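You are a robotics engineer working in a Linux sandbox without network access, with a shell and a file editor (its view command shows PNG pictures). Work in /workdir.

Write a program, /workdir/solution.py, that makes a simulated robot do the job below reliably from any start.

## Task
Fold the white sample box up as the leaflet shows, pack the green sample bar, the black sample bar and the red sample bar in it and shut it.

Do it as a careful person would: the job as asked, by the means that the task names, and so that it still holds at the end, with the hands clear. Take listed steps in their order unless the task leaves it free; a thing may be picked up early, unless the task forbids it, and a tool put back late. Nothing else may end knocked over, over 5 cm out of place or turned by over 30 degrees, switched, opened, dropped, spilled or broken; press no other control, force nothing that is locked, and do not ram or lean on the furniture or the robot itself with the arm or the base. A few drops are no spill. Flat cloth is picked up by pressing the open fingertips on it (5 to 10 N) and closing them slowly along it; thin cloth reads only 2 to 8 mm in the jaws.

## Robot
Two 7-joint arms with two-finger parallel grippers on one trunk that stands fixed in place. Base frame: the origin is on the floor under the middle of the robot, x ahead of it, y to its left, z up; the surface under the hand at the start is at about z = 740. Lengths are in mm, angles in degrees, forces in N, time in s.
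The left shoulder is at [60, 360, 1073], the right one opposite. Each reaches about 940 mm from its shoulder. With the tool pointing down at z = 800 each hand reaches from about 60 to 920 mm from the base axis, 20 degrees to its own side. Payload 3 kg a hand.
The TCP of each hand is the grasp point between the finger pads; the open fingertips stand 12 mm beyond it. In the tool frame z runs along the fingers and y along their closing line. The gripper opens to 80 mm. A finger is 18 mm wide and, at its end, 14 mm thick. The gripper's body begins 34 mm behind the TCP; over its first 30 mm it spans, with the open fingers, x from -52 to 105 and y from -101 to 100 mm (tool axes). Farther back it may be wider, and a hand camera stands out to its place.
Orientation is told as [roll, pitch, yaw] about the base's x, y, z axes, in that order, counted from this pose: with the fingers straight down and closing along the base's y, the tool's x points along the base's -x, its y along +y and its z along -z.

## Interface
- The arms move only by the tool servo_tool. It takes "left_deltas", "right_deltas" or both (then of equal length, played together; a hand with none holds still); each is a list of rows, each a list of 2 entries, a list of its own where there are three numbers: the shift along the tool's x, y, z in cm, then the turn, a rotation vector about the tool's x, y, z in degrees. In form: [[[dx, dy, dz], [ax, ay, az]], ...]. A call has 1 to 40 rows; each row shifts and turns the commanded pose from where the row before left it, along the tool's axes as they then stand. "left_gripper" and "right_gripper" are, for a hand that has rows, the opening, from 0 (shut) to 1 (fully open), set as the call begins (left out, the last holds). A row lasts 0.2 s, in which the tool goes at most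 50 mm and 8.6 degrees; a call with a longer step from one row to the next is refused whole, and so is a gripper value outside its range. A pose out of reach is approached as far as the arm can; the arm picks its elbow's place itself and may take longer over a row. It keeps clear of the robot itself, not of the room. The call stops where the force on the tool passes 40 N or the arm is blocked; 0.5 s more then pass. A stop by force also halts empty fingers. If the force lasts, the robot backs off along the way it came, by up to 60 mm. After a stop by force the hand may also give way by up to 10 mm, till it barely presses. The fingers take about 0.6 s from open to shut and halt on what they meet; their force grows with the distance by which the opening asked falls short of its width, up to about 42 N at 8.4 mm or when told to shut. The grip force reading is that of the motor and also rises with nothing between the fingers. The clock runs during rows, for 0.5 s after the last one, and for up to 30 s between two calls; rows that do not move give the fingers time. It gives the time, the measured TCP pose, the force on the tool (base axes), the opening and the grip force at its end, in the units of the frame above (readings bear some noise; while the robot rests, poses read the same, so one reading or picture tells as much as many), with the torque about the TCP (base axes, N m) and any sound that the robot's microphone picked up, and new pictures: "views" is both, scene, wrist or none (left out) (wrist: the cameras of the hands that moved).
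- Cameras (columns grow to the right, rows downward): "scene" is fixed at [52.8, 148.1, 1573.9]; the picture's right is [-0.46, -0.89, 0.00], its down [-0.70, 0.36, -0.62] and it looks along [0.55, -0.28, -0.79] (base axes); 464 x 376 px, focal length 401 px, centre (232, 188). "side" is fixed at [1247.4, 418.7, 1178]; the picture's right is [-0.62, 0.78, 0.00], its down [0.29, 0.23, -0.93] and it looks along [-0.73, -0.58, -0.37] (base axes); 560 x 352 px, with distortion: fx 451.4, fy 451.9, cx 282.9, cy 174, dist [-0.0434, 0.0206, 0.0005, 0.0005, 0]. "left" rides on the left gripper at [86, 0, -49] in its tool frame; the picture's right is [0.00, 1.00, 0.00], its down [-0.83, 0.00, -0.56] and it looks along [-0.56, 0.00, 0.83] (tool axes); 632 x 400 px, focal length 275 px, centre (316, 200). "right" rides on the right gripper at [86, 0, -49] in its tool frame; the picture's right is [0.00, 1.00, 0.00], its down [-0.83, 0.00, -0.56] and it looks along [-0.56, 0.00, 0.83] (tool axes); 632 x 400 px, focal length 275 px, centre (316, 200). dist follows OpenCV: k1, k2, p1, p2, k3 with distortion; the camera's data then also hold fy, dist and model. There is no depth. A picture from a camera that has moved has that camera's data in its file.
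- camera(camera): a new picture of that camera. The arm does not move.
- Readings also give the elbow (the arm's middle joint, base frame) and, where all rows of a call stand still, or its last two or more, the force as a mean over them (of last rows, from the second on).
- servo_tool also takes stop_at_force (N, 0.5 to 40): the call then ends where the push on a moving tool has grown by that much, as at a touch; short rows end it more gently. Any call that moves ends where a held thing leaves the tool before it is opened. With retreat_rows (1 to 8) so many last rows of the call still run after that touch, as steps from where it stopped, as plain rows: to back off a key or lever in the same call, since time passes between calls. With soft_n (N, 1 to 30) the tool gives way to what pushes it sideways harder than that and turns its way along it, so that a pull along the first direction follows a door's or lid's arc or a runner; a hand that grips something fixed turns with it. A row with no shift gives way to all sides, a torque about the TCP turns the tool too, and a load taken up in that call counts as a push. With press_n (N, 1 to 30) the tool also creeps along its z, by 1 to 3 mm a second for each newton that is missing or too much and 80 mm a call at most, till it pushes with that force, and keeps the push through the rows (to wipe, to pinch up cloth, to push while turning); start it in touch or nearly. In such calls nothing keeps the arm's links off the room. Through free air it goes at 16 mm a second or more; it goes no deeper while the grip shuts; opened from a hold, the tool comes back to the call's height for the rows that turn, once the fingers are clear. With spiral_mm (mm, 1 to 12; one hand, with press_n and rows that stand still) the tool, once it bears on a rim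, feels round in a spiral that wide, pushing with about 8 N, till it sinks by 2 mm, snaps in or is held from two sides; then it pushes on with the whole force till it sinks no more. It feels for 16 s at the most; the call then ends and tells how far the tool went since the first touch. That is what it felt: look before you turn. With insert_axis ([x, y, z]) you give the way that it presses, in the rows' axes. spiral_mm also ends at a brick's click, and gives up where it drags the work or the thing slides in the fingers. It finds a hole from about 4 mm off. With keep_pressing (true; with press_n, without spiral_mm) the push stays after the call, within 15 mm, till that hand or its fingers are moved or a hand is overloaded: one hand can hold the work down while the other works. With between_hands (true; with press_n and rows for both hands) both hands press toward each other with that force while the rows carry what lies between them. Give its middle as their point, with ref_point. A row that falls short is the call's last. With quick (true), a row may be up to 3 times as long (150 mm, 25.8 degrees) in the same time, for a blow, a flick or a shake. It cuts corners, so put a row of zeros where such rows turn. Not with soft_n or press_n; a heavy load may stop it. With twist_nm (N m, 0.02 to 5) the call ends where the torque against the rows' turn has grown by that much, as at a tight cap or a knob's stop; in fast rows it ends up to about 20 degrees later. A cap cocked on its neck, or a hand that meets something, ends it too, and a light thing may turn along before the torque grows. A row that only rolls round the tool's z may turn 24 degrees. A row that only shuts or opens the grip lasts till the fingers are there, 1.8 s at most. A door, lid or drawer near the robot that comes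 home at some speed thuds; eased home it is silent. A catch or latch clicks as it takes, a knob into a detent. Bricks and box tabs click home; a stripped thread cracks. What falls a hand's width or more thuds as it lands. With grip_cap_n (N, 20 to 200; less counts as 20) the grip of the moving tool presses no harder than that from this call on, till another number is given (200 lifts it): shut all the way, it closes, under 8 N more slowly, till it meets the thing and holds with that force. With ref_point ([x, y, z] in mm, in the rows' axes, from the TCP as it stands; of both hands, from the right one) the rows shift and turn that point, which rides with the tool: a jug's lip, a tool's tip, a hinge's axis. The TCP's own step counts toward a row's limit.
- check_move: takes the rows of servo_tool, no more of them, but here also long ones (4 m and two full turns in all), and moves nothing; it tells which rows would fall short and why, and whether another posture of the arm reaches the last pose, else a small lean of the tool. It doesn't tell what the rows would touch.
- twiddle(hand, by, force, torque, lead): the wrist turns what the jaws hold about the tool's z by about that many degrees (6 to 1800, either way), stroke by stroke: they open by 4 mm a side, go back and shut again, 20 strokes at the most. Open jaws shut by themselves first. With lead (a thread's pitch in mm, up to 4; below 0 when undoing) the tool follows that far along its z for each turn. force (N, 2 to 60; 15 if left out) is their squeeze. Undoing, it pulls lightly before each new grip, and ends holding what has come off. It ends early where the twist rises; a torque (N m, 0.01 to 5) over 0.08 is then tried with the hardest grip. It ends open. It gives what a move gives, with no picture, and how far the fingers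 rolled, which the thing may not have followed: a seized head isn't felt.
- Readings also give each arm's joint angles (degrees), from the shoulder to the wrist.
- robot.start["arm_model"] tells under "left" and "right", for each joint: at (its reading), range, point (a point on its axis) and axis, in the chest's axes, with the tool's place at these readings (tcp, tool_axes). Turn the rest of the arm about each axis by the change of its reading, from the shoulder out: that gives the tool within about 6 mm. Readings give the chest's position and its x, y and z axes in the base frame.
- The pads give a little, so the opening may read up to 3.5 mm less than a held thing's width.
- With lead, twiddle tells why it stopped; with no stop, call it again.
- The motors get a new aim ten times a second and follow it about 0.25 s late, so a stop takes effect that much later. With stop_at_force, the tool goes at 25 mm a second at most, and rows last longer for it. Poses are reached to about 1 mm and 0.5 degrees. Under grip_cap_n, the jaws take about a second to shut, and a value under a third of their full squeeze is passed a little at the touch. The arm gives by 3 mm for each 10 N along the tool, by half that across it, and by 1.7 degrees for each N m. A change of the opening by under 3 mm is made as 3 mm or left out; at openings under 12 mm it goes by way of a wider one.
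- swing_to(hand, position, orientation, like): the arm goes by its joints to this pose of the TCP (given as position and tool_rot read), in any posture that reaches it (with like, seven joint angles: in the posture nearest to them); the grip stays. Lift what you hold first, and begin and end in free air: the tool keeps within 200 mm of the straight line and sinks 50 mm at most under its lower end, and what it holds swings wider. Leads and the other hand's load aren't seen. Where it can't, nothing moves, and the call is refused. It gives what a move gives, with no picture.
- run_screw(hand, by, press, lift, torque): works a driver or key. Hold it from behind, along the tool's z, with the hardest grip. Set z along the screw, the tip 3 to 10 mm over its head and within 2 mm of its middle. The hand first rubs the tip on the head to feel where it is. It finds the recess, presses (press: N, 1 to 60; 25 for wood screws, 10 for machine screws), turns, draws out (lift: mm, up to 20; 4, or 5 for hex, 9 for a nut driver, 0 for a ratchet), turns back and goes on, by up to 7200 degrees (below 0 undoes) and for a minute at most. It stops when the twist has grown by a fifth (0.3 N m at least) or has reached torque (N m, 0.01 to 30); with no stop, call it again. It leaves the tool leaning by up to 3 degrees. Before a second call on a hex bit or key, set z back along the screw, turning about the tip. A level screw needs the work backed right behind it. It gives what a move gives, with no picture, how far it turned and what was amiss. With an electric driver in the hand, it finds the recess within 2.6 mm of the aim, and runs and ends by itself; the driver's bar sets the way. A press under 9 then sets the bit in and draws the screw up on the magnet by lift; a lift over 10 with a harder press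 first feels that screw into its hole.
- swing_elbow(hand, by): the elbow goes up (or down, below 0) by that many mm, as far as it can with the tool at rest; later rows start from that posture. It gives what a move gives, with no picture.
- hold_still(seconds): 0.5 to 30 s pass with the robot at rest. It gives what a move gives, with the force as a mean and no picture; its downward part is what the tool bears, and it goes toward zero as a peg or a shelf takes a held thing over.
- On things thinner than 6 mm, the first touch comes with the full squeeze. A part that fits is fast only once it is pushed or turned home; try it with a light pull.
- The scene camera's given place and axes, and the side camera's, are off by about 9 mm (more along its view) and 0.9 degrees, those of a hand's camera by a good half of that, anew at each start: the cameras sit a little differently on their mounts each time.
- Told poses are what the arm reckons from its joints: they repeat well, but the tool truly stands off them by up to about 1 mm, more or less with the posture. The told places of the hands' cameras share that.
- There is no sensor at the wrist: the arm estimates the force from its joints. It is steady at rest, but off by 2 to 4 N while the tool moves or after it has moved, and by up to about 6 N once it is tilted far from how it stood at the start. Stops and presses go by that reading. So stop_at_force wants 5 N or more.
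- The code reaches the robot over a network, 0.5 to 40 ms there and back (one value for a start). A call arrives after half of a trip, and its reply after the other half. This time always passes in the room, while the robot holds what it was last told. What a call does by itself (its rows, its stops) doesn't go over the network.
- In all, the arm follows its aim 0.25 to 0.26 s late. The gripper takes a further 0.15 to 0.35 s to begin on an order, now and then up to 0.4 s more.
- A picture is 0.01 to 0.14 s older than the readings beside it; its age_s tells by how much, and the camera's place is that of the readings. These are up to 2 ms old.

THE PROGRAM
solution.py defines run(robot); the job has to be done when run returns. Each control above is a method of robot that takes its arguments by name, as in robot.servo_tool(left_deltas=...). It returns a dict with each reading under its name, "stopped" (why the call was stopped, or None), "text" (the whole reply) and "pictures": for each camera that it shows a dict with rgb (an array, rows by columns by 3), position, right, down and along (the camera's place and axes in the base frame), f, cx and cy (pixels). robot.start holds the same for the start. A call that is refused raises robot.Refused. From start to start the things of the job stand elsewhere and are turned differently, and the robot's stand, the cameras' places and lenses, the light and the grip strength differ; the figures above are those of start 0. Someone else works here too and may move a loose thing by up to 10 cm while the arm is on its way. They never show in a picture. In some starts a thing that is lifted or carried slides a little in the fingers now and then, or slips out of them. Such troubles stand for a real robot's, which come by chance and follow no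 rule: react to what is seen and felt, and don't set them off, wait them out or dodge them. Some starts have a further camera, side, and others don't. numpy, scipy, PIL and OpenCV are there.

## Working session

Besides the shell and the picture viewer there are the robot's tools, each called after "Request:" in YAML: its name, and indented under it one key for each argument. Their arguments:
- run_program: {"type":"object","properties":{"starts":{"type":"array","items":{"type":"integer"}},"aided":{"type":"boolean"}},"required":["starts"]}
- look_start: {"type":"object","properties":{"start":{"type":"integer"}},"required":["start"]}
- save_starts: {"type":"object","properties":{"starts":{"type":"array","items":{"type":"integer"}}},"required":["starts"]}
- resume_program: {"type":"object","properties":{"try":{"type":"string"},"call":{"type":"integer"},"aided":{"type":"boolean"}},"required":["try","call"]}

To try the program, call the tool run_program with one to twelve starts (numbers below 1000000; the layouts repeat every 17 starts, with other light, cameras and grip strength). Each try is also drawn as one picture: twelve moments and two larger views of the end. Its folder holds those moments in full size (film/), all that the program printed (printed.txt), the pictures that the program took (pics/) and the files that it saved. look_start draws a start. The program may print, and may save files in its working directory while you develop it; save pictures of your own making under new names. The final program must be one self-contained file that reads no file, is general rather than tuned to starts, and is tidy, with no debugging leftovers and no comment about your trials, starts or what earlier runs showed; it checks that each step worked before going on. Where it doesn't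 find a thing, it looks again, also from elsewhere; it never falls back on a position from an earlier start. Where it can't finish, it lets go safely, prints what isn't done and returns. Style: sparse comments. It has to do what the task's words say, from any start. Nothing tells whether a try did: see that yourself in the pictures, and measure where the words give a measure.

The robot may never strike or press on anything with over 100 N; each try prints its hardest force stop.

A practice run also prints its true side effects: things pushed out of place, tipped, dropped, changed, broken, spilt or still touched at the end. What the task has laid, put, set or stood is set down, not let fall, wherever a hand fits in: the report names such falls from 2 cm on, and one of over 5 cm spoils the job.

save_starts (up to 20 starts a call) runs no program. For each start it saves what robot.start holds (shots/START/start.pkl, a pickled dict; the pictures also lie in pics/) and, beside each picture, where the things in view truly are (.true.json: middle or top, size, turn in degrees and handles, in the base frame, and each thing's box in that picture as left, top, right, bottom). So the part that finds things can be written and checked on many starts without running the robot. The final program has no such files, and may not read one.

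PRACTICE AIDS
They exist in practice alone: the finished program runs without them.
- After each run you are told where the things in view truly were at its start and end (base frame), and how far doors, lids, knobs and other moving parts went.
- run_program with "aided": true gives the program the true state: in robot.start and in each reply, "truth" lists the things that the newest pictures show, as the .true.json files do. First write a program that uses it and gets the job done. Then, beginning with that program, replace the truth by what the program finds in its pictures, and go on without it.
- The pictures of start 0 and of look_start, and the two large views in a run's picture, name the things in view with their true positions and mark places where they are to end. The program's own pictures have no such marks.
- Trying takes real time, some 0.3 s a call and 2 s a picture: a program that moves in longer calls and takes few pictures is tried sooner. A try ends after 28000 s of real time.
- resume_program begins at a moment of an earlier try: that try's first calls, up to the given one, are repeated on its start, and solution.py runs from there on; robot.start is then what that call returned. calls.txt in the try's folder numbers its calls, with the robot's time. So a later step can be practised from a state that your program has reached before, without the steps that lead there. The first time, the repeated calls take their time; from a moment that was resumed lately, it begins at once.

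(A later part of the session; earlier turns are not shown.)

View /workdir/v/a.png

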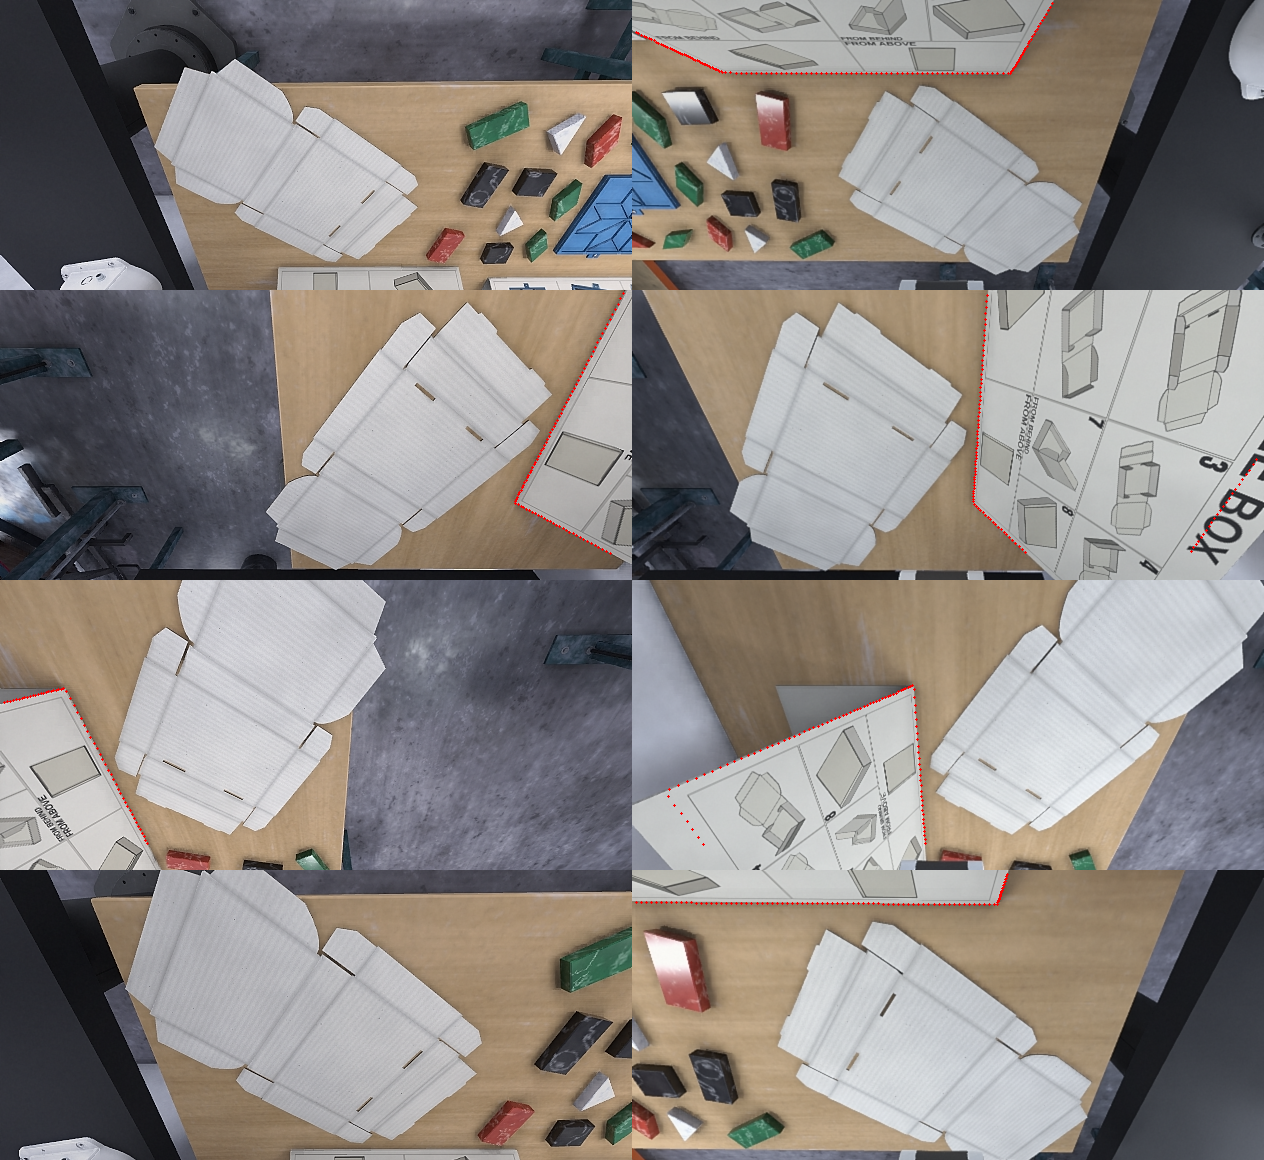

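```bash
cd /workdir && ls && wc -l src/*.py
```

```text
arm.py
dev37.py
dry.py
dry2.py
e.py
edges.json
edges.py
geo.py
last.sh
lib.py
pics
runs
s1.py
shots
solution.py
src
start0
t1.py
tools.py
v
vt.py
  228 src/a_base.py
  325 src/b_eyes.py
    4 src/b_stub.py
  571 src/c_job.py
   11 src/z_survey.py
 1139 total
```

```bash
cd /workdir && cat src/a_base.py
```

```text
"""Folds the white sample box, packs the three sample bars in it and shuts it.

Hands are +1 (left) and -1 (right). The box frame stands on the table under the middle of the
base, with u toward the front wall, v to the left and z up. Lengths are in mm, angles in degrees.
"""
import cv2
import numpy as np
from scipy.optimize import least_squares
from scipy.spatial.transform import Rotation

HANDS = {1: 'left', -1: 'right'}
TABLE = 740.0
REACH = 780
DOWN = np.diag([-1.0, 1.0, -1.0])
UP = np.array([0.0, 0.0, 1.0])
TIP = (0, 0, 12)

CARD = 3.0
BASE_U, BASE_V, WALL = 76.5, 96.5, 43.5
LID, LID_V, WING, FLAP = 142.5, 92.0, 35.5, 36.0
BAR = np.array([85.0, 40.0, 18.0])
SLOTS = {'green': 41, 'black': -41, 'red': 0}


class Blocked(Exception):
    """A move did not go as planned; the step is tried again after a new look."""


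class Stuck(Exception):
    """The job cannot be finished."""


def vec(*values):
    return np.array(values, float)


def cs(angle):
    return np.cos(np.radians(angle)), np.sin(np.radians(angle))


def rx(angle):
    c, s = cs(angle)
    return np.array([[1, 0, 0], [0, c, -s], [0, s, c]])


def ry(angle):
    c, s = cs(angle)
    return np.array([[c, 0, s], [0, 1, 0], [-s, 0, c]])


def rz(angle):
    c, s = cs(angle)
    return np.array([[c, -s, 0], [s, c, 0], [0, 0, 1]])


def about(rotvec):
    return Rotation.from_rotvec(rotvec, degrees=True).as_matrix()


def rotvec_of(matrix):
    return Rotation.from_matrix(matrix).as_rotvec(degrees=True)


def bearing(d):
    return np.degrees(np.arctan2(d[1], d[0]))


def wrap(angle, period=360):
    return (angle + period / 2) % period - period / 2


def sideways(h, lean=0):
    """Fingers closing along u, the camera on the hand's own side, leaning out to that side."""
    return rx(-h * lean) @ rz(-90 * h)


def shoulder(h):
    return vec(60, 360 * h)


class Frame:
    def __init__(self, x=0.0, y=0.0, yaw=0.0, z=0.0):
        self.xy, self.yaw, self.z = vec(x, y), yaw, z
        self.origin, self.axes = vec(x, y, TABLE + z), rz(yaw)

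    def world(self, points):
        return self.origin + np.asarray(points, float) @ self.axes.T

    def local(self, points):
        return (np.asarray(points, float) - self.origin) @ self.axes

    def pose(self, point, turn=np.eye(3), at=TIP):
        """The TCP pose that puts the tool's point `at` on `point`, turned from straight down."""
        axes = self.axes @ turn @ DOWN
        return self.world(point) - axes @ vec(*at), axes

    def toward(self, other, t):
        return Frame(*(self.xy + (other.xy - self.xy) * t), self.yaw + wrap(other.yaw - self.yaw) * t)


ROOM = Frame()


def shifted(pose, by):
    return pose[0] + by, pose[1]


class Arms:
    """Turns poses into servo rows and keeps track of where each hand has been sent."""

    def __init__(self, robot):
        self.robot = robot
        self.reading = robot.start
        self.clicks = 0
        self.sync()

    def take(self, reply):
        self.reading = reply
        self.clicks += sum(line.count('click') for line in reply['text'].splitlines() if 'heard' in line)

    def read(self, h, what):
        return np.array(self.reading[f'{HANDS[h]}_{what}'], float)

    def pose(self, h):
        turn = Rotation.from_euler('xyz', self.read(h, 'tool_rot'), degrees=True)
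        return self.read(h, 'position'), turn.as_matrix() @ DOWN

    def tip(self, h):
        position, axes = self.pose(h)
        return position + axes @ TIP

    def sync(self):
        self.aim = {h: self.pose(h) for h in HANDS}

    @staticmethod
    def yaw_and_lean(h, axes):
        """Splits an orientation into a yaw within the wrist's range and the lean left over."""
        _, _, z, w = Rotation.from_matrix(axes @ DOWN).as_quat()
        yaw = wrap(2 * bearing((w, z)) + 65 * h) - 65 * h
        return yaw, rotvec_of(axes @ DOWN @ rz(-yaw))

    def between(self, h, a, b, t):
        (yaw_a, lean_a), (yaw_b, lean_b) = self.yaw_and_lean(h, a[1]), self.yaw_and_lean(h, b[1])
        turn = about(lean_a + (lean_b - lean_a) * t) @ rz(yaw_a + (yaw_b - yaw_a) * t)
        return a[0] + (b[0] - a[0]) * t, turn @ DOWN

    def rows_needed(self, h, a, b, step):
        (yaw_a, lean_a), (yaw_b, lean_b) = self.yaw_and_lean(h, a[1]), self.yaw_and_lean(h, b[1])
        turn = abs(yaw_b - yaw_a) + np.linalg.norm(lean_b - lean_a)
        return int(np.ceil(max(np.linalg.norm(b[0] - a[0]) / step, turn / 8, 0.5)))

    def move(self, ways, step=40, grip=None, rest=0, guard=None, feel=None):
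        """Takes each hand through its poses, in step with the other.

        A push of more than `guard` newtons raises Blocked; one of `feel` ends the move and
        returns True.
        """
        paths = {h: [self.aim[h]] for h in ways}
        for i in range(max(map(len, ways.values()))):
            legs = {h: (paths[h][-1], way[min(i, len(way) - 1)]) for h, way in ways.items()}
            n = max(self.rows_needed(h, *leg, step) for h, leg in legs.items())
            for h, leg in legs.items():
                paths[h] += [self.between(h, *leg, (k + 1) / n) for k in range(n)]
        for path in paths.values():
            path += path[-1:] * rest
        for i in range(0, len(path) - 1, 40):
            if self.servo({h: p[i:i + 41] for h, p in paths.items()}, grip, guard or feel):
                if feel and 'left the tool' not in self.reading['stopped']:
                    return True
                raise Blocked(self.reading['stopped'])
        return False

    def servo(self, paths, grip, limit):
        order = {'stop_at_force': limit} if limit else {}
        for h, path in paths.items():
            order[f'{HANDS[h]}_deltas'] = [[((q - p) @ a / 10).tolist(), rotvec_of(a.T @ b).tolist()]
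                                           for (p, a), (q, b) in zip(path, path[1:])]
            if grip is not None:
                order[f'{HANDS[h]}_gripper'] = grip / 80
        self.take(self.robot.servo_tool(**order))
        self.aim.update({h: path[-1] for h, path in paths.items()})
        if self.reading['stopped']:
            self.sync()
            return True
        if 'out of reach' in self.reading['text']:
            self.sync()
            raise Blocked('out of reach')
        return False

    def go(self, h, *poses, **how):
        return self.move({h: poses}, **how)

    def grip(self, h, width, rest=4):
        self.go(h, self.aim[h], grip=width, rest=rest)
        return float(self.read(h, 'grip_width'))

    def wait(self, seconds):
        self.take(self.robot.hold_still(seconds=seconds))

    def lean(self, directions, force, first, limit):
        """Advances each hand till it pushes with `force`. Returns how far they went, or None."""
        start = {h: (self.aim[h], self.read(h, 'ft_force')) for h in directions}
        gone = dict.fromkeys(directions, float(first))
        while max(gone.values()) <= limit:
            self.move({h: [shifted(start[h][0], d * gone[h])] for h, d in directions.items()}, step=5, rest=2)
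            push = {h: (start[h][1] - self.read(h, 'ft_force')) @ d for h, d in directions.items()}
            weak = [h for h in directions if push[h] < force - 2.5]
            if not weak:
                return max(gone.values())
            for h in weak:
                gone[h] += 2.5 if push[h] < 4 else np.clip((force - push[h]) / 3, 1, 4)
        return None

    def raised(self, h, height):
        position, axes = self.aim[h]
        return shifted((position, axes), UP * max(0, TABLE + height - (position + axes @ TIP)[2]))

    def straighten(self, h):
        """Brings an arm whose elbow has wandered back to the posture with the elbow up."""
        position, axes = self.pose(h)
        heading = bearing((position - axes[:, 2] * 207)[:2] - shoulder(h))
        like = [-h * heading, 25, 0, 115, 0, 45, h * (self.yaw_and_lean(h, axes)[0] - heading)]
        if np.abs(self.read(h, 'joint angles') - like)[[0, 2, 4]].max() > 15:
            try:
                self.take(self.robot.swing_to(hand=HANDS[h], position=position.tolist(), like=list(map(float, like)),
                                              orientation=self.read(h, 'tool_rot').tolist()))
            except self.robot.Refused:
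                self.take(self.robot.swing_elbow(hand=HANDS[h], by=250))
```

```bash
cd /workdir && cat src/c_job.py
```

```text
def on_lid(back, lid, r, depth=0.0):
    """(u, z) of the point r along the lid and `depth` inside it, at these two hinge angles."""
    (c0, s0), (c1, s1) = cs(back), cs(back + lid)
    return -BASE_U - WALL * c0 - r * c1 + depth * s1, CARD / 2 + WALL * s0 + r * s1 + depth * c1


def ramp(*keys, n=6):
    """Rows of values running evenly from each key to the next."""
    keys = np.array(keys, float)
    return [a + (b - a) * (k + 1) / n for a, b in zip(keys, keys[1:]) for k in range(n)]


def gap_to(points, frame, half):
    """Distance of points on the table from a rectangle; below 0 inside it."""
    d = np.abs((points - frame.xy) @ frame.axes[:2, :2]) - half
    return np.linalg.norm(np.maximum(d, 0), axis=-1) + np.minimum(d.max(-1), 0)


def outline(frame, half):
    ring = [(a, b) for a in np.linspace(-1, 1, 7) for b in np.linspace(-1, 1, 7) if 1 in (abs(a), abs(b))]
    return frame.xy + (np.array(ring) * half) @ frame.axes[:2, :2].T


class Job:
    def __init__(self, robot):
        self.arms = Arms(robot)
        self.eyes = Eyes(robot)
        self.box = None
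        self.angle = dict.fromkeys(HINGES, 0.0)
        self.bars = {}
        self.left_edge = self.near_edge = None
        self.pictures = []
        self.locked = False

    # Looking

    def view(self, frame, u, v, z, yaw=90):
        """Pictures from both hands, held side by side over the frame."""
        arms = self.arms
        arms.move({h: [arms.raised(h, 110), frame.pose((u, v * h, z), rz(-yaw * h))] for h in HANDS}, rest=1)
        for h in HANDS:
            arms.straighten(h)
        arms.sync()
        return [self.eyes.picture(h) for h in HANDS]

    def overview(self, x=520):
        return self.view(Frame(x, -90), 0, 205, 380)

    def survey(self):
        self.arms.move({h: [self.arms.raised(h, 380)] for h in HANDS}, grip=0)
        for x in (520, 580, 460):
            pictures = self.overview(x)
            self.box = self.eyes.find_box(pictures, self.angle)
            if self.box is None:
                continue
            over = Frame(520, self.box.xy[1])
            pictures += self.view(over, 120, 150, 330, 180) + self.view(over, -120, 150, 330, 0)
            self.box = self.eyes.calibrate(pictures, self.box)
            self.left_edge, self.near_edge = self.eyes.table_edges(pictures)
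            if self.box is not None and self.left_edge is not None:
                self.note_bars(pictures[:2])
                return
        raise Stuck('the flat box was not found')

    def look(self):
        """Finds the box and reads its hinge angles."""
        for attempt in range(4):
            u, z = ((-50, 280), (-20, 380))[attempt % 2]
            self.pictures = self.view(Frame(*self.box.xy), u, 135, z) if attempt < 2 else self.overview(440 + 40 * attempt)
            found = self.eyes.read_box(self.pictures, self.box, self.angle, self.bars.values())
            if found:
                self.box, self.angle = found
                return
        raise Stuck('the box is lost from sight')

    def note_bars(self, pictures):
        for name in SLOTS:
            bar = self.eyes.find_bar(pictures, name)
            if bar is not None:
                self.bars[name] = bar

    # Steps

    def work(self):
        self.survey()
        self.look()
        for s in HANDS:
            self.step('folding up a side', lambda: self.angle['side', s] > 62, lambda: self.fold_side(s), self.first_place)
        for f in (-1, 1):
            for s in HANDS:
                self.step('turning in an ear', lambda: self.angle['ear', s, f] > 62, lambda: self.fold_ear(s, f),
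                          self.first_place)
        self.step('rolling over the front wall', lambda: self.angle['top'] + self.angle['inner'] > 150, self.fold_front,
                  self.first_place)
        self.step('locking the tabs', lambda: self.locked, self.lock_tabs)
        for s in HANDS:
            self.step('creasing a back ear', lambda: self.angle['ear', s, -1] > 85, lambda: self.tuck_ear(s), self.lid_place)
        self.step('folding up the flap', lambda: self.angle['flap'] > 85, self.fold_flap, self.lid_place)
        for s in HANDS:
            self.step('folding up a wing', lambda: self.angle['wing', s] > 38, lambda: self.fold_wing(s), self.lid_place)
        self.step('raising the back wall', lambda: self.angle['back'] > 28, self.raise_back, self.last_place)
        for name in SLOTS:
            self.step(f'packing the {name} bar', lambda: self.packed(name), lambda: self.pack(name), self.last_place, 10)
        self.step('shutting the lid', self.is_shut, self.shut, self.last_place, 6)

    def step(self, name, done, act, place=None, tries=4):
        """Repeats an action, with the box at its place, till a look shows that it has worked."""
        self.doing, self.attempt, moves = name, 0, 0
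        while not done():
            if self.attempt == tries or moves == 8:
                raise Stuck('it did not work after several tries')
            try:
                if place and self.astray(place()):
                    moves += 1
                    (self.shift if self.locked else self.drag)(place())
                else:
                    self.attempt += 1
                    act()
            except (Blocked, self.arms.robot.Refused) as why:
                print(f'{name}: {why}')
                self.let_go()
            self.look()

    def let_go(self):
        arms = self.arms
        for h in HANDS:
            try:
                width = float(arms.read(h, 'grip_width'))
                if width > 2:
                    arms.grip(h, min(width + 10, 80))
                if arms.tip(h)[2] < TABLE + 200:
                    arms.go(h, shifted(arms.aim[h], -50 * arms.aim[h][1][:, 2]), step=10)
                    arms.go(h, arms.raised(h, 200), step=25)
            except (Blocked, arms.robot.Refused):
                arms.sync()

    # Where the box is worked on: at the table's left edge, far from the leaflet and short of the bars

    def place(self, x, room):
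        nearest = min((outline(bar, BAR[:2] / 2)[:, 0].min() for bar in self.bars.values()
                       if gap_to(bar.xy, self.box, (BASE_U, BASE_V)) > 0), default=np.inf)
        return Frame(np.clip(nearest - room, x - 40, x), self.left_edge - 106)

    def first_place(self):
        return self.place(500, 210)

    def lid_place(self):
        # The flap's edge must lie well on the table or well beyond it, for a finger to catch it.
        length = BASE_U + WALL + LID + FLAP
        on, off = self.near_edge + length + 36, self.near_edge + length - 18
        return self.place(max(on, 575) if on < 600 else min(off, 575), 115)

    def last_place(self):
        return Frame(545, self.left_edge - 106)

    def astray(self, place):
        return np.linalg.norm(self.box.xy - place.xy) > 11 or abs(self.box.yaw) > 3.5

    def slide_box(self, place, poses):
        """Moves the hands that hold the box as one with it; `poses` gives them for a box frame."""
        n = int(max(np.linalg.norm(place.xy - self.box.xy) / 12, abs(wrap(place.yaw - self.box.yaw)) / 2.5)) + 1
        rows = [poses(self.box.toward(place, (k + 1) / n)) for k in range(n)]
        self.arms.move({h: [row[h] for row in rows] for h in rows[0]}, rest=2)
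        self.box = place

    def drag(self, place):
        arms, spots = self.arms, {1: (30, 40), -1: (-190, -25)}

        def poses(box, z):
            return {h: box.pose((*spots[h], z), sideways(h, 10)) for h in HANDS}

        arms.move({h: [pose] for h, pose in poses(self.box, 70).items()}, grip=0)
        arms.move({h: [pose] for h, pose in poses(self.box, 9).items()}, guard=12)
        if arms.lean(dict.fromkeys(HANDS, -UP), 10, 7, 16) is None:
            raise Blocked('no card under the fingers')
        held = {h: (self.box.local(p), self.box.axes.T @ axes) for h, (p, axes) in arms.aim.items()}
        self.slide_box(place, lambda box: {h: (box.world(p), box.axes @ axes) for h, (p, axes) in held.items()})

    def pinch_front(self, h, v=0, lean=0):
        def pose(box, z=18):
            return box.pose((BASE_U - 3.2, v, z), sideways(h, lean))

        self.arms.go(h, pose(self.box, 100), pose(self.box, 58), grip=34, step=30)
        self.arms.go(h, pose(self.box), guard=12)
        if not 5 < self.arms.grip(h, 0, 5) < 16:
            raise Blocked('the front wall is not between the fingers')
        return pose

    def unpinch(self, h, pose):
        self.arms.grip(h, 34, 3)
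        self.arms.go(h, pose(self.box, 110), grip=34, step=25)

    def shift(self, place):
        h = 1 if self.box.xy[1] > 0 else -1
        pose = self.pinch_front(h)
        self.slide_box(place, lambda box: {h: [pose(box)][0]})
        self.unpinch(h, pose)

    # Folding

    def hold_down(self, h, u, v, turn, force, other):
        """Pins the card with shut fingers while the other hand waits at the pose `other`."""
        arms = self.arms
        z = CARD - min((turn @ DOWN @ vec(x, y, 0))[2] for x in (-7, 7) for y in (-13, 13))
        arms.move({h: [self.box.pose((u, v + 25 * h, 105), turn)], -h: [other]}, grip=0)
        arms.go(h, self.box.pose((u, v, 60), turn), self.box.pose((u, v, z + 5), turn), guard=14)
        if arms.lean({h: -UP}, force + 2 * min(self.attempt - 1, 2), 10, 26) is None:
            raise Blocked('no card under the fingers')

    def lift_edge(self, h, hinge, heading, length, turn, angle, holder):
        """Catches a panel's free edge with the outside of the shut fingers.

        Returns a function that gives the hand's pose for the panel's angle.
        """
        arms, out = self.arms, rz(heading)[:, 0]

        def pose(a, r, lift=0):
            c, s = cs(a)
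            return self.box.pose(vec(*hinge, CARD / 2) + out * (r * c + 14) + UP * (r * s - 2 * max(c, 0) + lift), turn)

        def beside(lift):
            return shifted(pose(angle, length - 10, lift), self.box.axes @ out * (10 * cs(angle)[0] + 6))

        self.hold_down(-h, *holder, beside(95))
        arms.go(h, beside(45))
        arms.go(h, beside(3), guard=12)
        arms.go(h, beside(0))
        gone = arms.lean({h: -self.box.axes @ out}, 12 + 2 * min(self.attempt, 4), 7, 24 if angle < 15 else 16)
        if gone is None and angle < 15:
            raise Blocked('the edge was missed')
        first = length + 6 - gone if angle < 15 else length - 10
        return lambda a: pose(a, np.interp(a, (25, 60), (first, length - 10)))

    def start_angle(self, part):
        return self.angle[part] if self.angle[part] > 6 else 0

    def fold_over(self, h, part, hinge, length, holder, top, hold):
        angle = self.start_angle(part)
        pose = self.lift_edge(h, hinge, 90 * h, length, np.eye(3), angle, holder)
        self.arms.go(h, *[pose(a) for a in np.linspace(angle, top, int((top - angle) / 5) + 2)[1:]], rest=2)
        if hold:
            self.arms.wait(hold)
        away = shifted(pose(0.45 * top), self.box.axes @ vec(0, 22 * h, 8))
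        self.arms.go(h, *[pose(a) for a in np.linspace(top, 0.55 * top, 6)], away, shifted(away, 70 * UP))
        self.angle[part] = 0.56 * top

    def fold_side(self, s):
        # Card springs back to under 0.6 of its deepest fold, so creases are overbent and held.
        self.fold_over(s, ('side', s), (35, s * (BASE_V - 0.5)), WALL, (-35, -s * 41, sideways(-s, 12), 22), 136, 5)

    def lid_holder(self, h, u, v, yaw, roll, lean):
        return u, -h * v, rz(-h * yaw) @ ry(-roll) @ sideways(h, lean), 22

    def fold_wing(self, s):
        # The wings are left springy: their rubbing on the sides is what keeps the lid shut.
        self.fold_over(s, ('wing', s), (-205, s * LID_V), WING, self.lid_holder(-s, -167, -43, 38, -12, 19),
                       92 + 6 * self.attempt, 0)

    def fold_flap(self):
        arms, angle, top = self.arms, self.start_angle('flap'), 172
        hinge, out, r = vec(-BASE_U - WALL - LID, 15, CARD / 2), vec(-1, 0, 0), FLAP - 10

        def spun(t):
            c, s = cs(t)
            return self.box.pose(hinge + out * (2 + 14 * c + 8 * s) + UP * (r - 4), ry(-t / 9) @ rz(t - 90))

        def over(a):
            c, s = cs(a)
            return self.box.pose(hinge + (r - 2) * (out * c + UP * s) + 9 * (out * s - UP * c), ry(-10), (0, 0, 3))

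        pose = self.lift_edge(1, hinge[:2], 180, FLAP, rz(-90), angle, self.lid_holder(-1, -170, -42, 47, 13, 21))
        arms.go(1, *[pose(a) for a in np.linspace(angle, 85, 18)[1:]], *[spun(t) for t in range(0, 91, 15)],
                *[over(a) for a in np.linspace(95, top, 16)], rest=2)
        arms.wait(5)
        arms.go(1, *[over(a) for a in np.linspace(top, 90, 7)], shifted(over(90), 80 * UP))
        self.angle['flap'] = 0.58 * top

    def fold_ear(self, s, f):
        """Turns an ear in with the fingers loosely astride it; f is 1 at the front, -1 at the back."""
        arms, side, start = self.arms, self.angle['side', s], self.start_angle(('ear', s, f))

        def pose(a, z=27, wall=86):
            lean, (c, n), d = rx(-s * (90 - wall)), cs(a), 39 + 2 * f
            point = vec(f * 74, s * BASE_V, CARD / 2) + lean @ vec(f * c * d, -s * n * d, z)
            return self.box.pose(point, lean @ rz(-s * f * a - (0 if f > 0 else 180 * s)))

        holder = (-200, -s * 20, sideways(-s, 8)) if f > 0 else (150, -s * 20, rz(s * 20) @ sideways(-s, 12))
        self.hold_down(-s, *holder, 12, pose(start, 110))
        arms.go(s, pose(start, 55, side), grip=26, rest=2)
        arms.go(s, pose(start, 27, side), guard=12)
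        arms.go(s, pose(start), grip=6, rest=4)
        arms.go(s, *[pose(a) for a in np.arange(start + 5, 146, 5)], guard=15)
        arms.wait(5)
        arms.go(s, *[pose(a) for a in range(138, 80, -7)], pose(85, 90), grip=14)
        self.angle['ear', s, f] = 80

    def tuck_ear(self, s):
        """Overbends a back ear till it rests square and no longer stands in the back wall's way."""
        def pose(a, z=40, back=0):
            c, n = cs(a)
            return self.box.pose((-74 - 34 * c - 1.5 * n - back, s * (BASE_V - 34 * n + 1.5 * c - 9), z),
                                 sideways(s, 13), (0, 14 * s, -4))

        arms, start, top = self.arms, min(self.angle['ear', s, -1], 80), 155 + 3 * self.attempt
        arms.go(s, self.box.pose((-140, 130 * s, 150), sideways(s, 13)), grip=0)
        held = self.pinch_front(-s, -55 * s, 20)
        arms.go(s, pose(start, 105, 8), pose(start, 70, 8), step=25)
        arms.go(s, pose(start, 40, 8), guard=12)
        arms.go(s, *[pose(a) for a in np.linspace(start, top, 14)], rest=2)
        arms.wait(4)
        arms.go(s, *[pose(a) for a in np.linspace(top, 85, 7)], pose(85, 40, 4), pose(85, 115, 4))
        self.unpinch(-s, held)
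        self.angle['ear', s, -1] = 91

    def at_front(self, u, z, tilt=0, y=0):
        """Left hand astride the front wall; y picks the point across the fingertips."""
        return self.box.pose((u, 15, z), ry(tilt) @ sideways(1), (0, y, 12))

    def fold_front(self):
        arms, at = self.arms, self.at_front
        holder = rz(-42) @ ry(-12) @ sideways(-1, 17)
        self.lift_edge(1, (BASE_U, 15), 0, 91.5, sideways(1), 0, (-42, -13, holder, 22))
        lift = [(cs(a), 82 - max(0, a - 25) * 0.2) for a in np.arange(2, 72, 2.5)]
        arms.go(1, *[at(BASE_U + r * c, CARD / 2 + r * s - 2 * c, 0, -14) for (c, s), r in lift])

        # The leading finger carries the inner wall over till the trailing one meets the front wall.
        arms.go(1, at(86, 70, 5, -33), grip=38, rest=3)
        arms.go(1, *[at(*key, -33) for key in ((65, 70, 15), (50, 66, 22), (38, 59, 25), (31, 54, 25))], guard=25)
        arms.go(1, at(79, 35, 35, 22), grip=44, rest=3, guard=25)
        arms.go(-1, self.box.pose((-50, -20, 25), holder), self.box.pose((-100, -120, 110), holder))
        for z, tilt, width in ((35, 25, 40), (33, 15, 36), (31, 5, 33), (27, 0, 28), (18, 0, 26), (8, 0, 26)):
            arms.go(1, at(78.5, z, tilt, width / 2), grip=width, rest=3, guard=25)
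        for tilt, width, grip in ((0, 22, 16), (6, 19, 10), (6, 15, 6), (0, 11, 4)):
            arms.go(1, at(78.5, 8, tilt, width / 2), grip=grip, rest=6, guard=25)
        self.angle.update(front=90, top=72, inner=106)
        self.angle.update({('side', s): 88 for s in HANDS}, **{})
        self.angle.update({('ear', s, 1): 90 for s in HANDS})
        self.seat_tabs()

    def lock_tabs(self):
        self.arms.go(1, self.at_front(73.5, 100), self.at_front(73.5, 58), grip=40, step=30)
        self.arms.go(1, self.at_front(73.5, 12), guard=15)
        self.seat_tabs()

    def seat_tabs(self):
        """Rocks the squeezed double wall till the tabs enter their slots, then presses it home."""
        arms, at = self.arms, self.at_front
        arms.go(1, at(73.5, 12), grip=30, rest=2)
        arms.grip(1, 0, 6)
        arms.go(1, at(73.5, 6), at(73.5, 5, -8 - 3 * min(self.attempt - 1, 2)), at(73.5, 5), step=2, rest=2)
        arms.go(1, at(73.5, 10), grip=34, rest=3)
        arms.go(1, at(73.5, 60), grip=34, step=25)
        arms.go(1, at(62, 54), grip=0, rest=3)
        arms.lean({1: -UP}, 15 + 3 * self.attempt, 8, 24)
        arms.go(1, at(62, 110))
        self.locked = arms.clicks >= 2
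        self.angle.update(top=82, inner=97)

    # The lid

    def on_wing(self, s, back, lid, v, depth, lean, tilt=0):
        """Shut fingers with the inner edge of their tips at v, `depth` inside the lid's plane."""
        u, z = on_lid(back, lid, 108, depth)
        return self.box.pose((u, s * v, z), ry(tilt) @ sideways(s, lean), (-9, 0, 12))

    def behind_wing(self, s, back, lid, v, lean, out=0):
        """Fingertips against the outside of a wing that flares from the lid."""
        c, n = cs(min(self.angle['wing', s], 62))
        depth = ((v - LID_V) * n - CARD / 2) / c - 14 * cs(back + lid)[1]
        return self.on_wing(s, back, lid, v + out, depth, lean)

    def raise_back(self):
        arms, start = self.arms, max(self.angle['back'] - 8, 0)
        entry = self.behind_wing(1, start, 0, 106, 40, 35)
        arms.go(1, shifted(entry, 130 * UP), grip=0)
        held = self.pinch_front(-1, -55, 20)
        arms.go(1, entry, step=25)
        keys = (start, 0, 106, 40), (start + 20, 0, 103, 40), (60, 3, 102, 38), (92, 12, 102, 35)
        arms.go(1, *[self.behind_wing(1, *key) for key in [keys[0]] + ramp(*keys, n=8)], step=10, rest=2)
        arms.wait(5)
        away = self.behind_wing(1, 35, 0, 102, 38, 45)
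        arms.go(1, *[self.behind_wing(1, *key) for key in ramp(keys[-1], (35, 0, 102, 38), n=10)], away,
                shifted(away, 130 * UP))
        self.unpinch(-1, held)
        self.angle['back'] = 48

    def is_shut(self):
        return self.angle['back'] > 82 and self.angle['lid'] > 85

    def shut(self):
        if self.angle['back'] < 78 or self.angle['lid'] < 60:
            self.lower_lid()
        else:
            self.press_lid()

    def lower_lid(self):
        """Takes the lid by its wings, squeezes them square and leads them in between the sides."""
        arms, back, lid = self.arms, self.angle['back'] - 8, self.angle['lid']
        entry = {s: self.behind_wing(s, back, lid, 104, 38, 38) for s in HANDS}
        arms.move({s: [shifted(entry[s], 90 * UP), entry[s]] for s in HANDS}, grip=0, step=25)
        keys = (back, lid, 104, 38), (90, 10, 107, 30)
        arms.move({s: [self.behind_wing(s, *key) for key in [keys[0]] + ramp(*keys, n=16)] for s in HANDS}, step=10)
        arms.move({s: [self.on_wing(s, 90, 10, 94, 2, 30)] for s in HANDS}, step=3)
        squeeze = arms.lean({s: self.box.axes @ vec(0, -s, 0) for s in HANDS}, 8, 2, 12)
        if squeeze is None:
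            raise Blocked('the lid is not between the fingers')
        keys = ramp((10, 0), (35, 22), (55, 30), (76, 30))
        arms.move({s: [self.on_wing(s, 90, a, 94 - squeeze, 2, 30, tilt) for a, tilt in keys] for s in HANDS}, rest=2)
        away = {s: self.on_wing(s, 90, 76, 118, 2, 30, 30) for s in HANDS}
        arms.move({s: [away[s]] for s in HANDS}, step=5)
        arms.move({s: [shifted(away[s], 110 * UP)] for s in HANDS}, step=25)
        self.angle.update(back=90, lid=76)
        self.angle.update({('wing', s): 88 for s in HANDS})

    def press_lid(self):
        arms, h = self.arms, 1 if self.box.xy[1] > 0 else -1
        u, z = on_lid(self.angle['back'], self.angle['lid'], 115, -CARD)
        arms.go(h, self.box.pose((u, 0, z + 70), rz(0)), self.box.pose((u, 0, z + 12), rz(0)), grip=0, step=30)
        arms.go(h, self.box.pose((42, 0, 39), rz(0)), feel=12)
        arms.wait(2)
        arms.go(h, arms.raised(h, 70), step=8)
        self.angle['lid'] = 90

    # The bars

    def in_box(self, bar):
        corners = (outline(bar, BAR[:2] / 2) - self.box.xy) @ self.box.axes[:2, :2]
        return bar.z < 9 and bool((np.abs(corners) < (60, 84)).all())

    def packed(self, name):
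        self.note_bars(self.pictures)
        bar = self.bars.get(name)
        if bar is None or not self.in_box(bar):
            return False
        v = self.box.local(bar.origin)[1]
        return SLOTS[name] == 0 or (v / SLOTS[name] > 0.88 and abs(wrap(bar.yaw - self.box.yaw, 180)) < 12)

    def room_for(self, name, bar):
        """The least gap between the open fingers round a bar and the other bars and the walls."""
        tips, shanks = outline(bar, (10, 42)), outline(bar, (11, 50))
        gaps = [gap_to(tips, other, BAR[:2] / 2).min() for key, other in self.bars.items() if key != name]
        walls = gap_to(shanks, self.box, (BASE_U, BASE_V))
        return min(gaps + [-walls.max() - 3 if gap_to(bar.xy, self.box, (BASE_U, BASE_V)) < 0 else walls.min() - 8])

    def nearer_hand(self, xy):
        h = min(HANDS, key=lambda h: np.linalg.norm(xy - shoulder(h)))
        return h, np.linalg.norm(xy - shoulder(h))

    def pack(self, name):
        if name not in self.bars:
            self.note_bars(self.overview(640))
            if name not in self.bars:
                raise Blocked('the bar is not to be seen')
        bar = self.bars[name]
        h, distance = self.nearer_hand(bar.xy)
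        outer = [self.box.local(self.bars[key].origin)[1] for key in SLOTS if SLOTS[key] and key in self.bars]
        if SLOTS[name] == 0 and min(map(abs, outer)) < 56:
            self.spread(h, np.mean(outer))
        elif distance > REACH or self.room_for(name, bar) < 2:
            self.slide_bar(h, name)
        else:
            self.carry_bar(h, name)

    def stand_by(self, h):
        return Frame(*self.box.xy).pose((-30, 250 * h, 330), sideways(h))

    def hover(self, h, name, pose):
        """Moves over a bar and looks again, as it may have been moved."""
        arms, before = self.arms, self.bars.pop(name)
        arms.move({h: [arms.raised(h, 200), shifted(pose, 70 * UP), pose], -h: [self.stand_by(-h)]}, rest=1)
        bar = self.eyes.find_bar([self.eyes.picture(h)], name, before)
        if bar is None:
            raise Blocked('the bar is no longer there')
        self.bars[name] = bar
        if np.linalg.norm(bar.xy - before.xy) > 12 or abs(wrap(bar.yaw - before.yaw, 180)) > 12:
            raise Blocked('the bar has moved')
        return bar

    def slide_bar(self, h, name):
        """Draws a bar to a spot where it can be gripped, with a fingertip on its top."""
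        arms, bar = self.arms, self.bars[name]

        def pose(xy, z):
            d = xy - shoulder(h)
            tilt = np.clip((np.linalg.norm(d) - 755) / 2.8, 0, 42)
            return ROOM.pose((*xy, z + 9), rz(bearing(d)) @ ry(-tilt) @ rz(-180 * h), (0, 0, 3))

        arms.grip(h, 0, 0)
        bar = self.hover(h, name, pose(bar.xy + (shoulder(h) - bar.xy) * 0.03, 120))
        goal, top = self.free_spot(name, bar), bar.z + BAR[2]
        start = bar.xy + 4 * (goal - bar.xy) / np.linalg.norm(goal - bar.xy)
        arms.go(h, pose(start, top + 30), pose(start, top + 8), step=25)
        if not arms.go(h, pose(start, top - 8), step=2, feel=6):
            raise Blocked('no bar under the finger')
        z = (arms.aim[h][0] + arms.aim[h][1][:, 2] * 3)[2] - TABLE - 9 - 2
        n = int(np.linalg.norm(goal - bar.xy) / 8) + 2
        arms.go(h, *[pose(start + (goal - bar.xy) * t, z) for t in np.linspace(0, 1, n)], rest=1)
        del self.bars[name]

    def free_spot(self, name, bar):
        """The nearest spot within reach that has room for the fingers and a clear way to it."""
        others = [other for key, other in self.bars.items() if key != name]
        steps = [vec(x, y) for x in range(-200, 31, 10) for y in range(-100, 101, 10) if x or y]
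        best, least = None, np.inf
        for by in steps:
            there = Frame(*(bar.xy + by), bar.yaw)
            if self.nearer_hand(there.xy)[1] > REACH - 18:
                continue
            way = np.vstack([outline(bar, BAR[:2] / 2) + by * t for t in np.linspace(0.2, 1, 5)])
            rub = sum(max(0, 4 - gap_to(way, other, BAR[:2] / 2).min()) for other in others)
            cost = np.linalg.norm(by) + 10 * rub + 30 * max(0, 8 - self.room_for(name, there))
            if cost < least:
                best, least = there.xy, cost
        if best is None:
            raise Stuck('the bar is out of reach')
        return best

    def spread(self, h, v):
        """Pushes the two outer bars apart by opening the fingers between them."""
        def pose(v, z):
            return self.box.pose((-3, v, z), rz(-180 * h))

        arms = self.arms
        arms.move({h: [shifted(pose(v, 200), self.box.axes @ vec(60, 0, 0)), pose(v, 30)], -h: [self.stand_by(-h)]}, grip=0)
        arms.go(h, pose(v, 8), guard=10)
        arms.go(h, pose(0, 8), step=4)
        arms.grip(h, 52, 5)
        arms.go(h, pose(0, 70), shifted(pose(0, 200), self.box.axes @ vec(60, 0, 0)), grip=44, step=25)

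    def carry_bar(self, h, name):
        arms = self.arms

        def over(bar, z):
            yaw = -h * (20 + (-h * bar.yaw - 20) % 180)
            return ROOM.pose((*bar.xy, bar.z + z), rz(yaw))

        def slot(z):
            return self.box.pose((-3, SLOTS[name], z), rz(-180 * h))

        arms.grip(h, 54, 0)
        bar = self.hover(h, name, over(self.bars[name], 110))
        arms.go(h, over(bar, 55))
        arms.go(h, over(bar, 6), guard=12)
        if not 34 < arms.grip(h, 0, 5) < 44:
            raise Blocked('the bar is not between the fingers')
        del self.bars[name]
        try:
            arms.go(h, over(bar, 60 - bar.z), slot(60), slot(32), step=25)
            arms.go(h, slot(5), feel=7)
            if arms.tip(h)[2] > TABLE + 20:
                raise Blocked('something lies in the bar\'s place')
        except Blocked:
            if 34 < arms.read(h, 'grip_width') < 44 and arms.grip(h, 0) > 34:
                arms.go(h, arms.raised(h, 62), over(bar, 62 - bar.z), over(bar, 25), step=20)
                arms.go(h, over(bar, 2), feel=7)
            raise
        arms.grip(h, 47)
        arms.go(h, slot(70), shifted(slot(200), self.box.axes @ vec(60, 0, 0)), grip=47, step=25)


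def run(robot):
    job = Job(robot)
    job.doing = 'finding the box'
    try:
        job.work()
        print('The box is folded, packed and shut.')
    except (Stuck, Blocked, robot.Refused) as why:
        job.let_go()
        print(f'Not done: {job.doing} and what follows it ({why}).')
```

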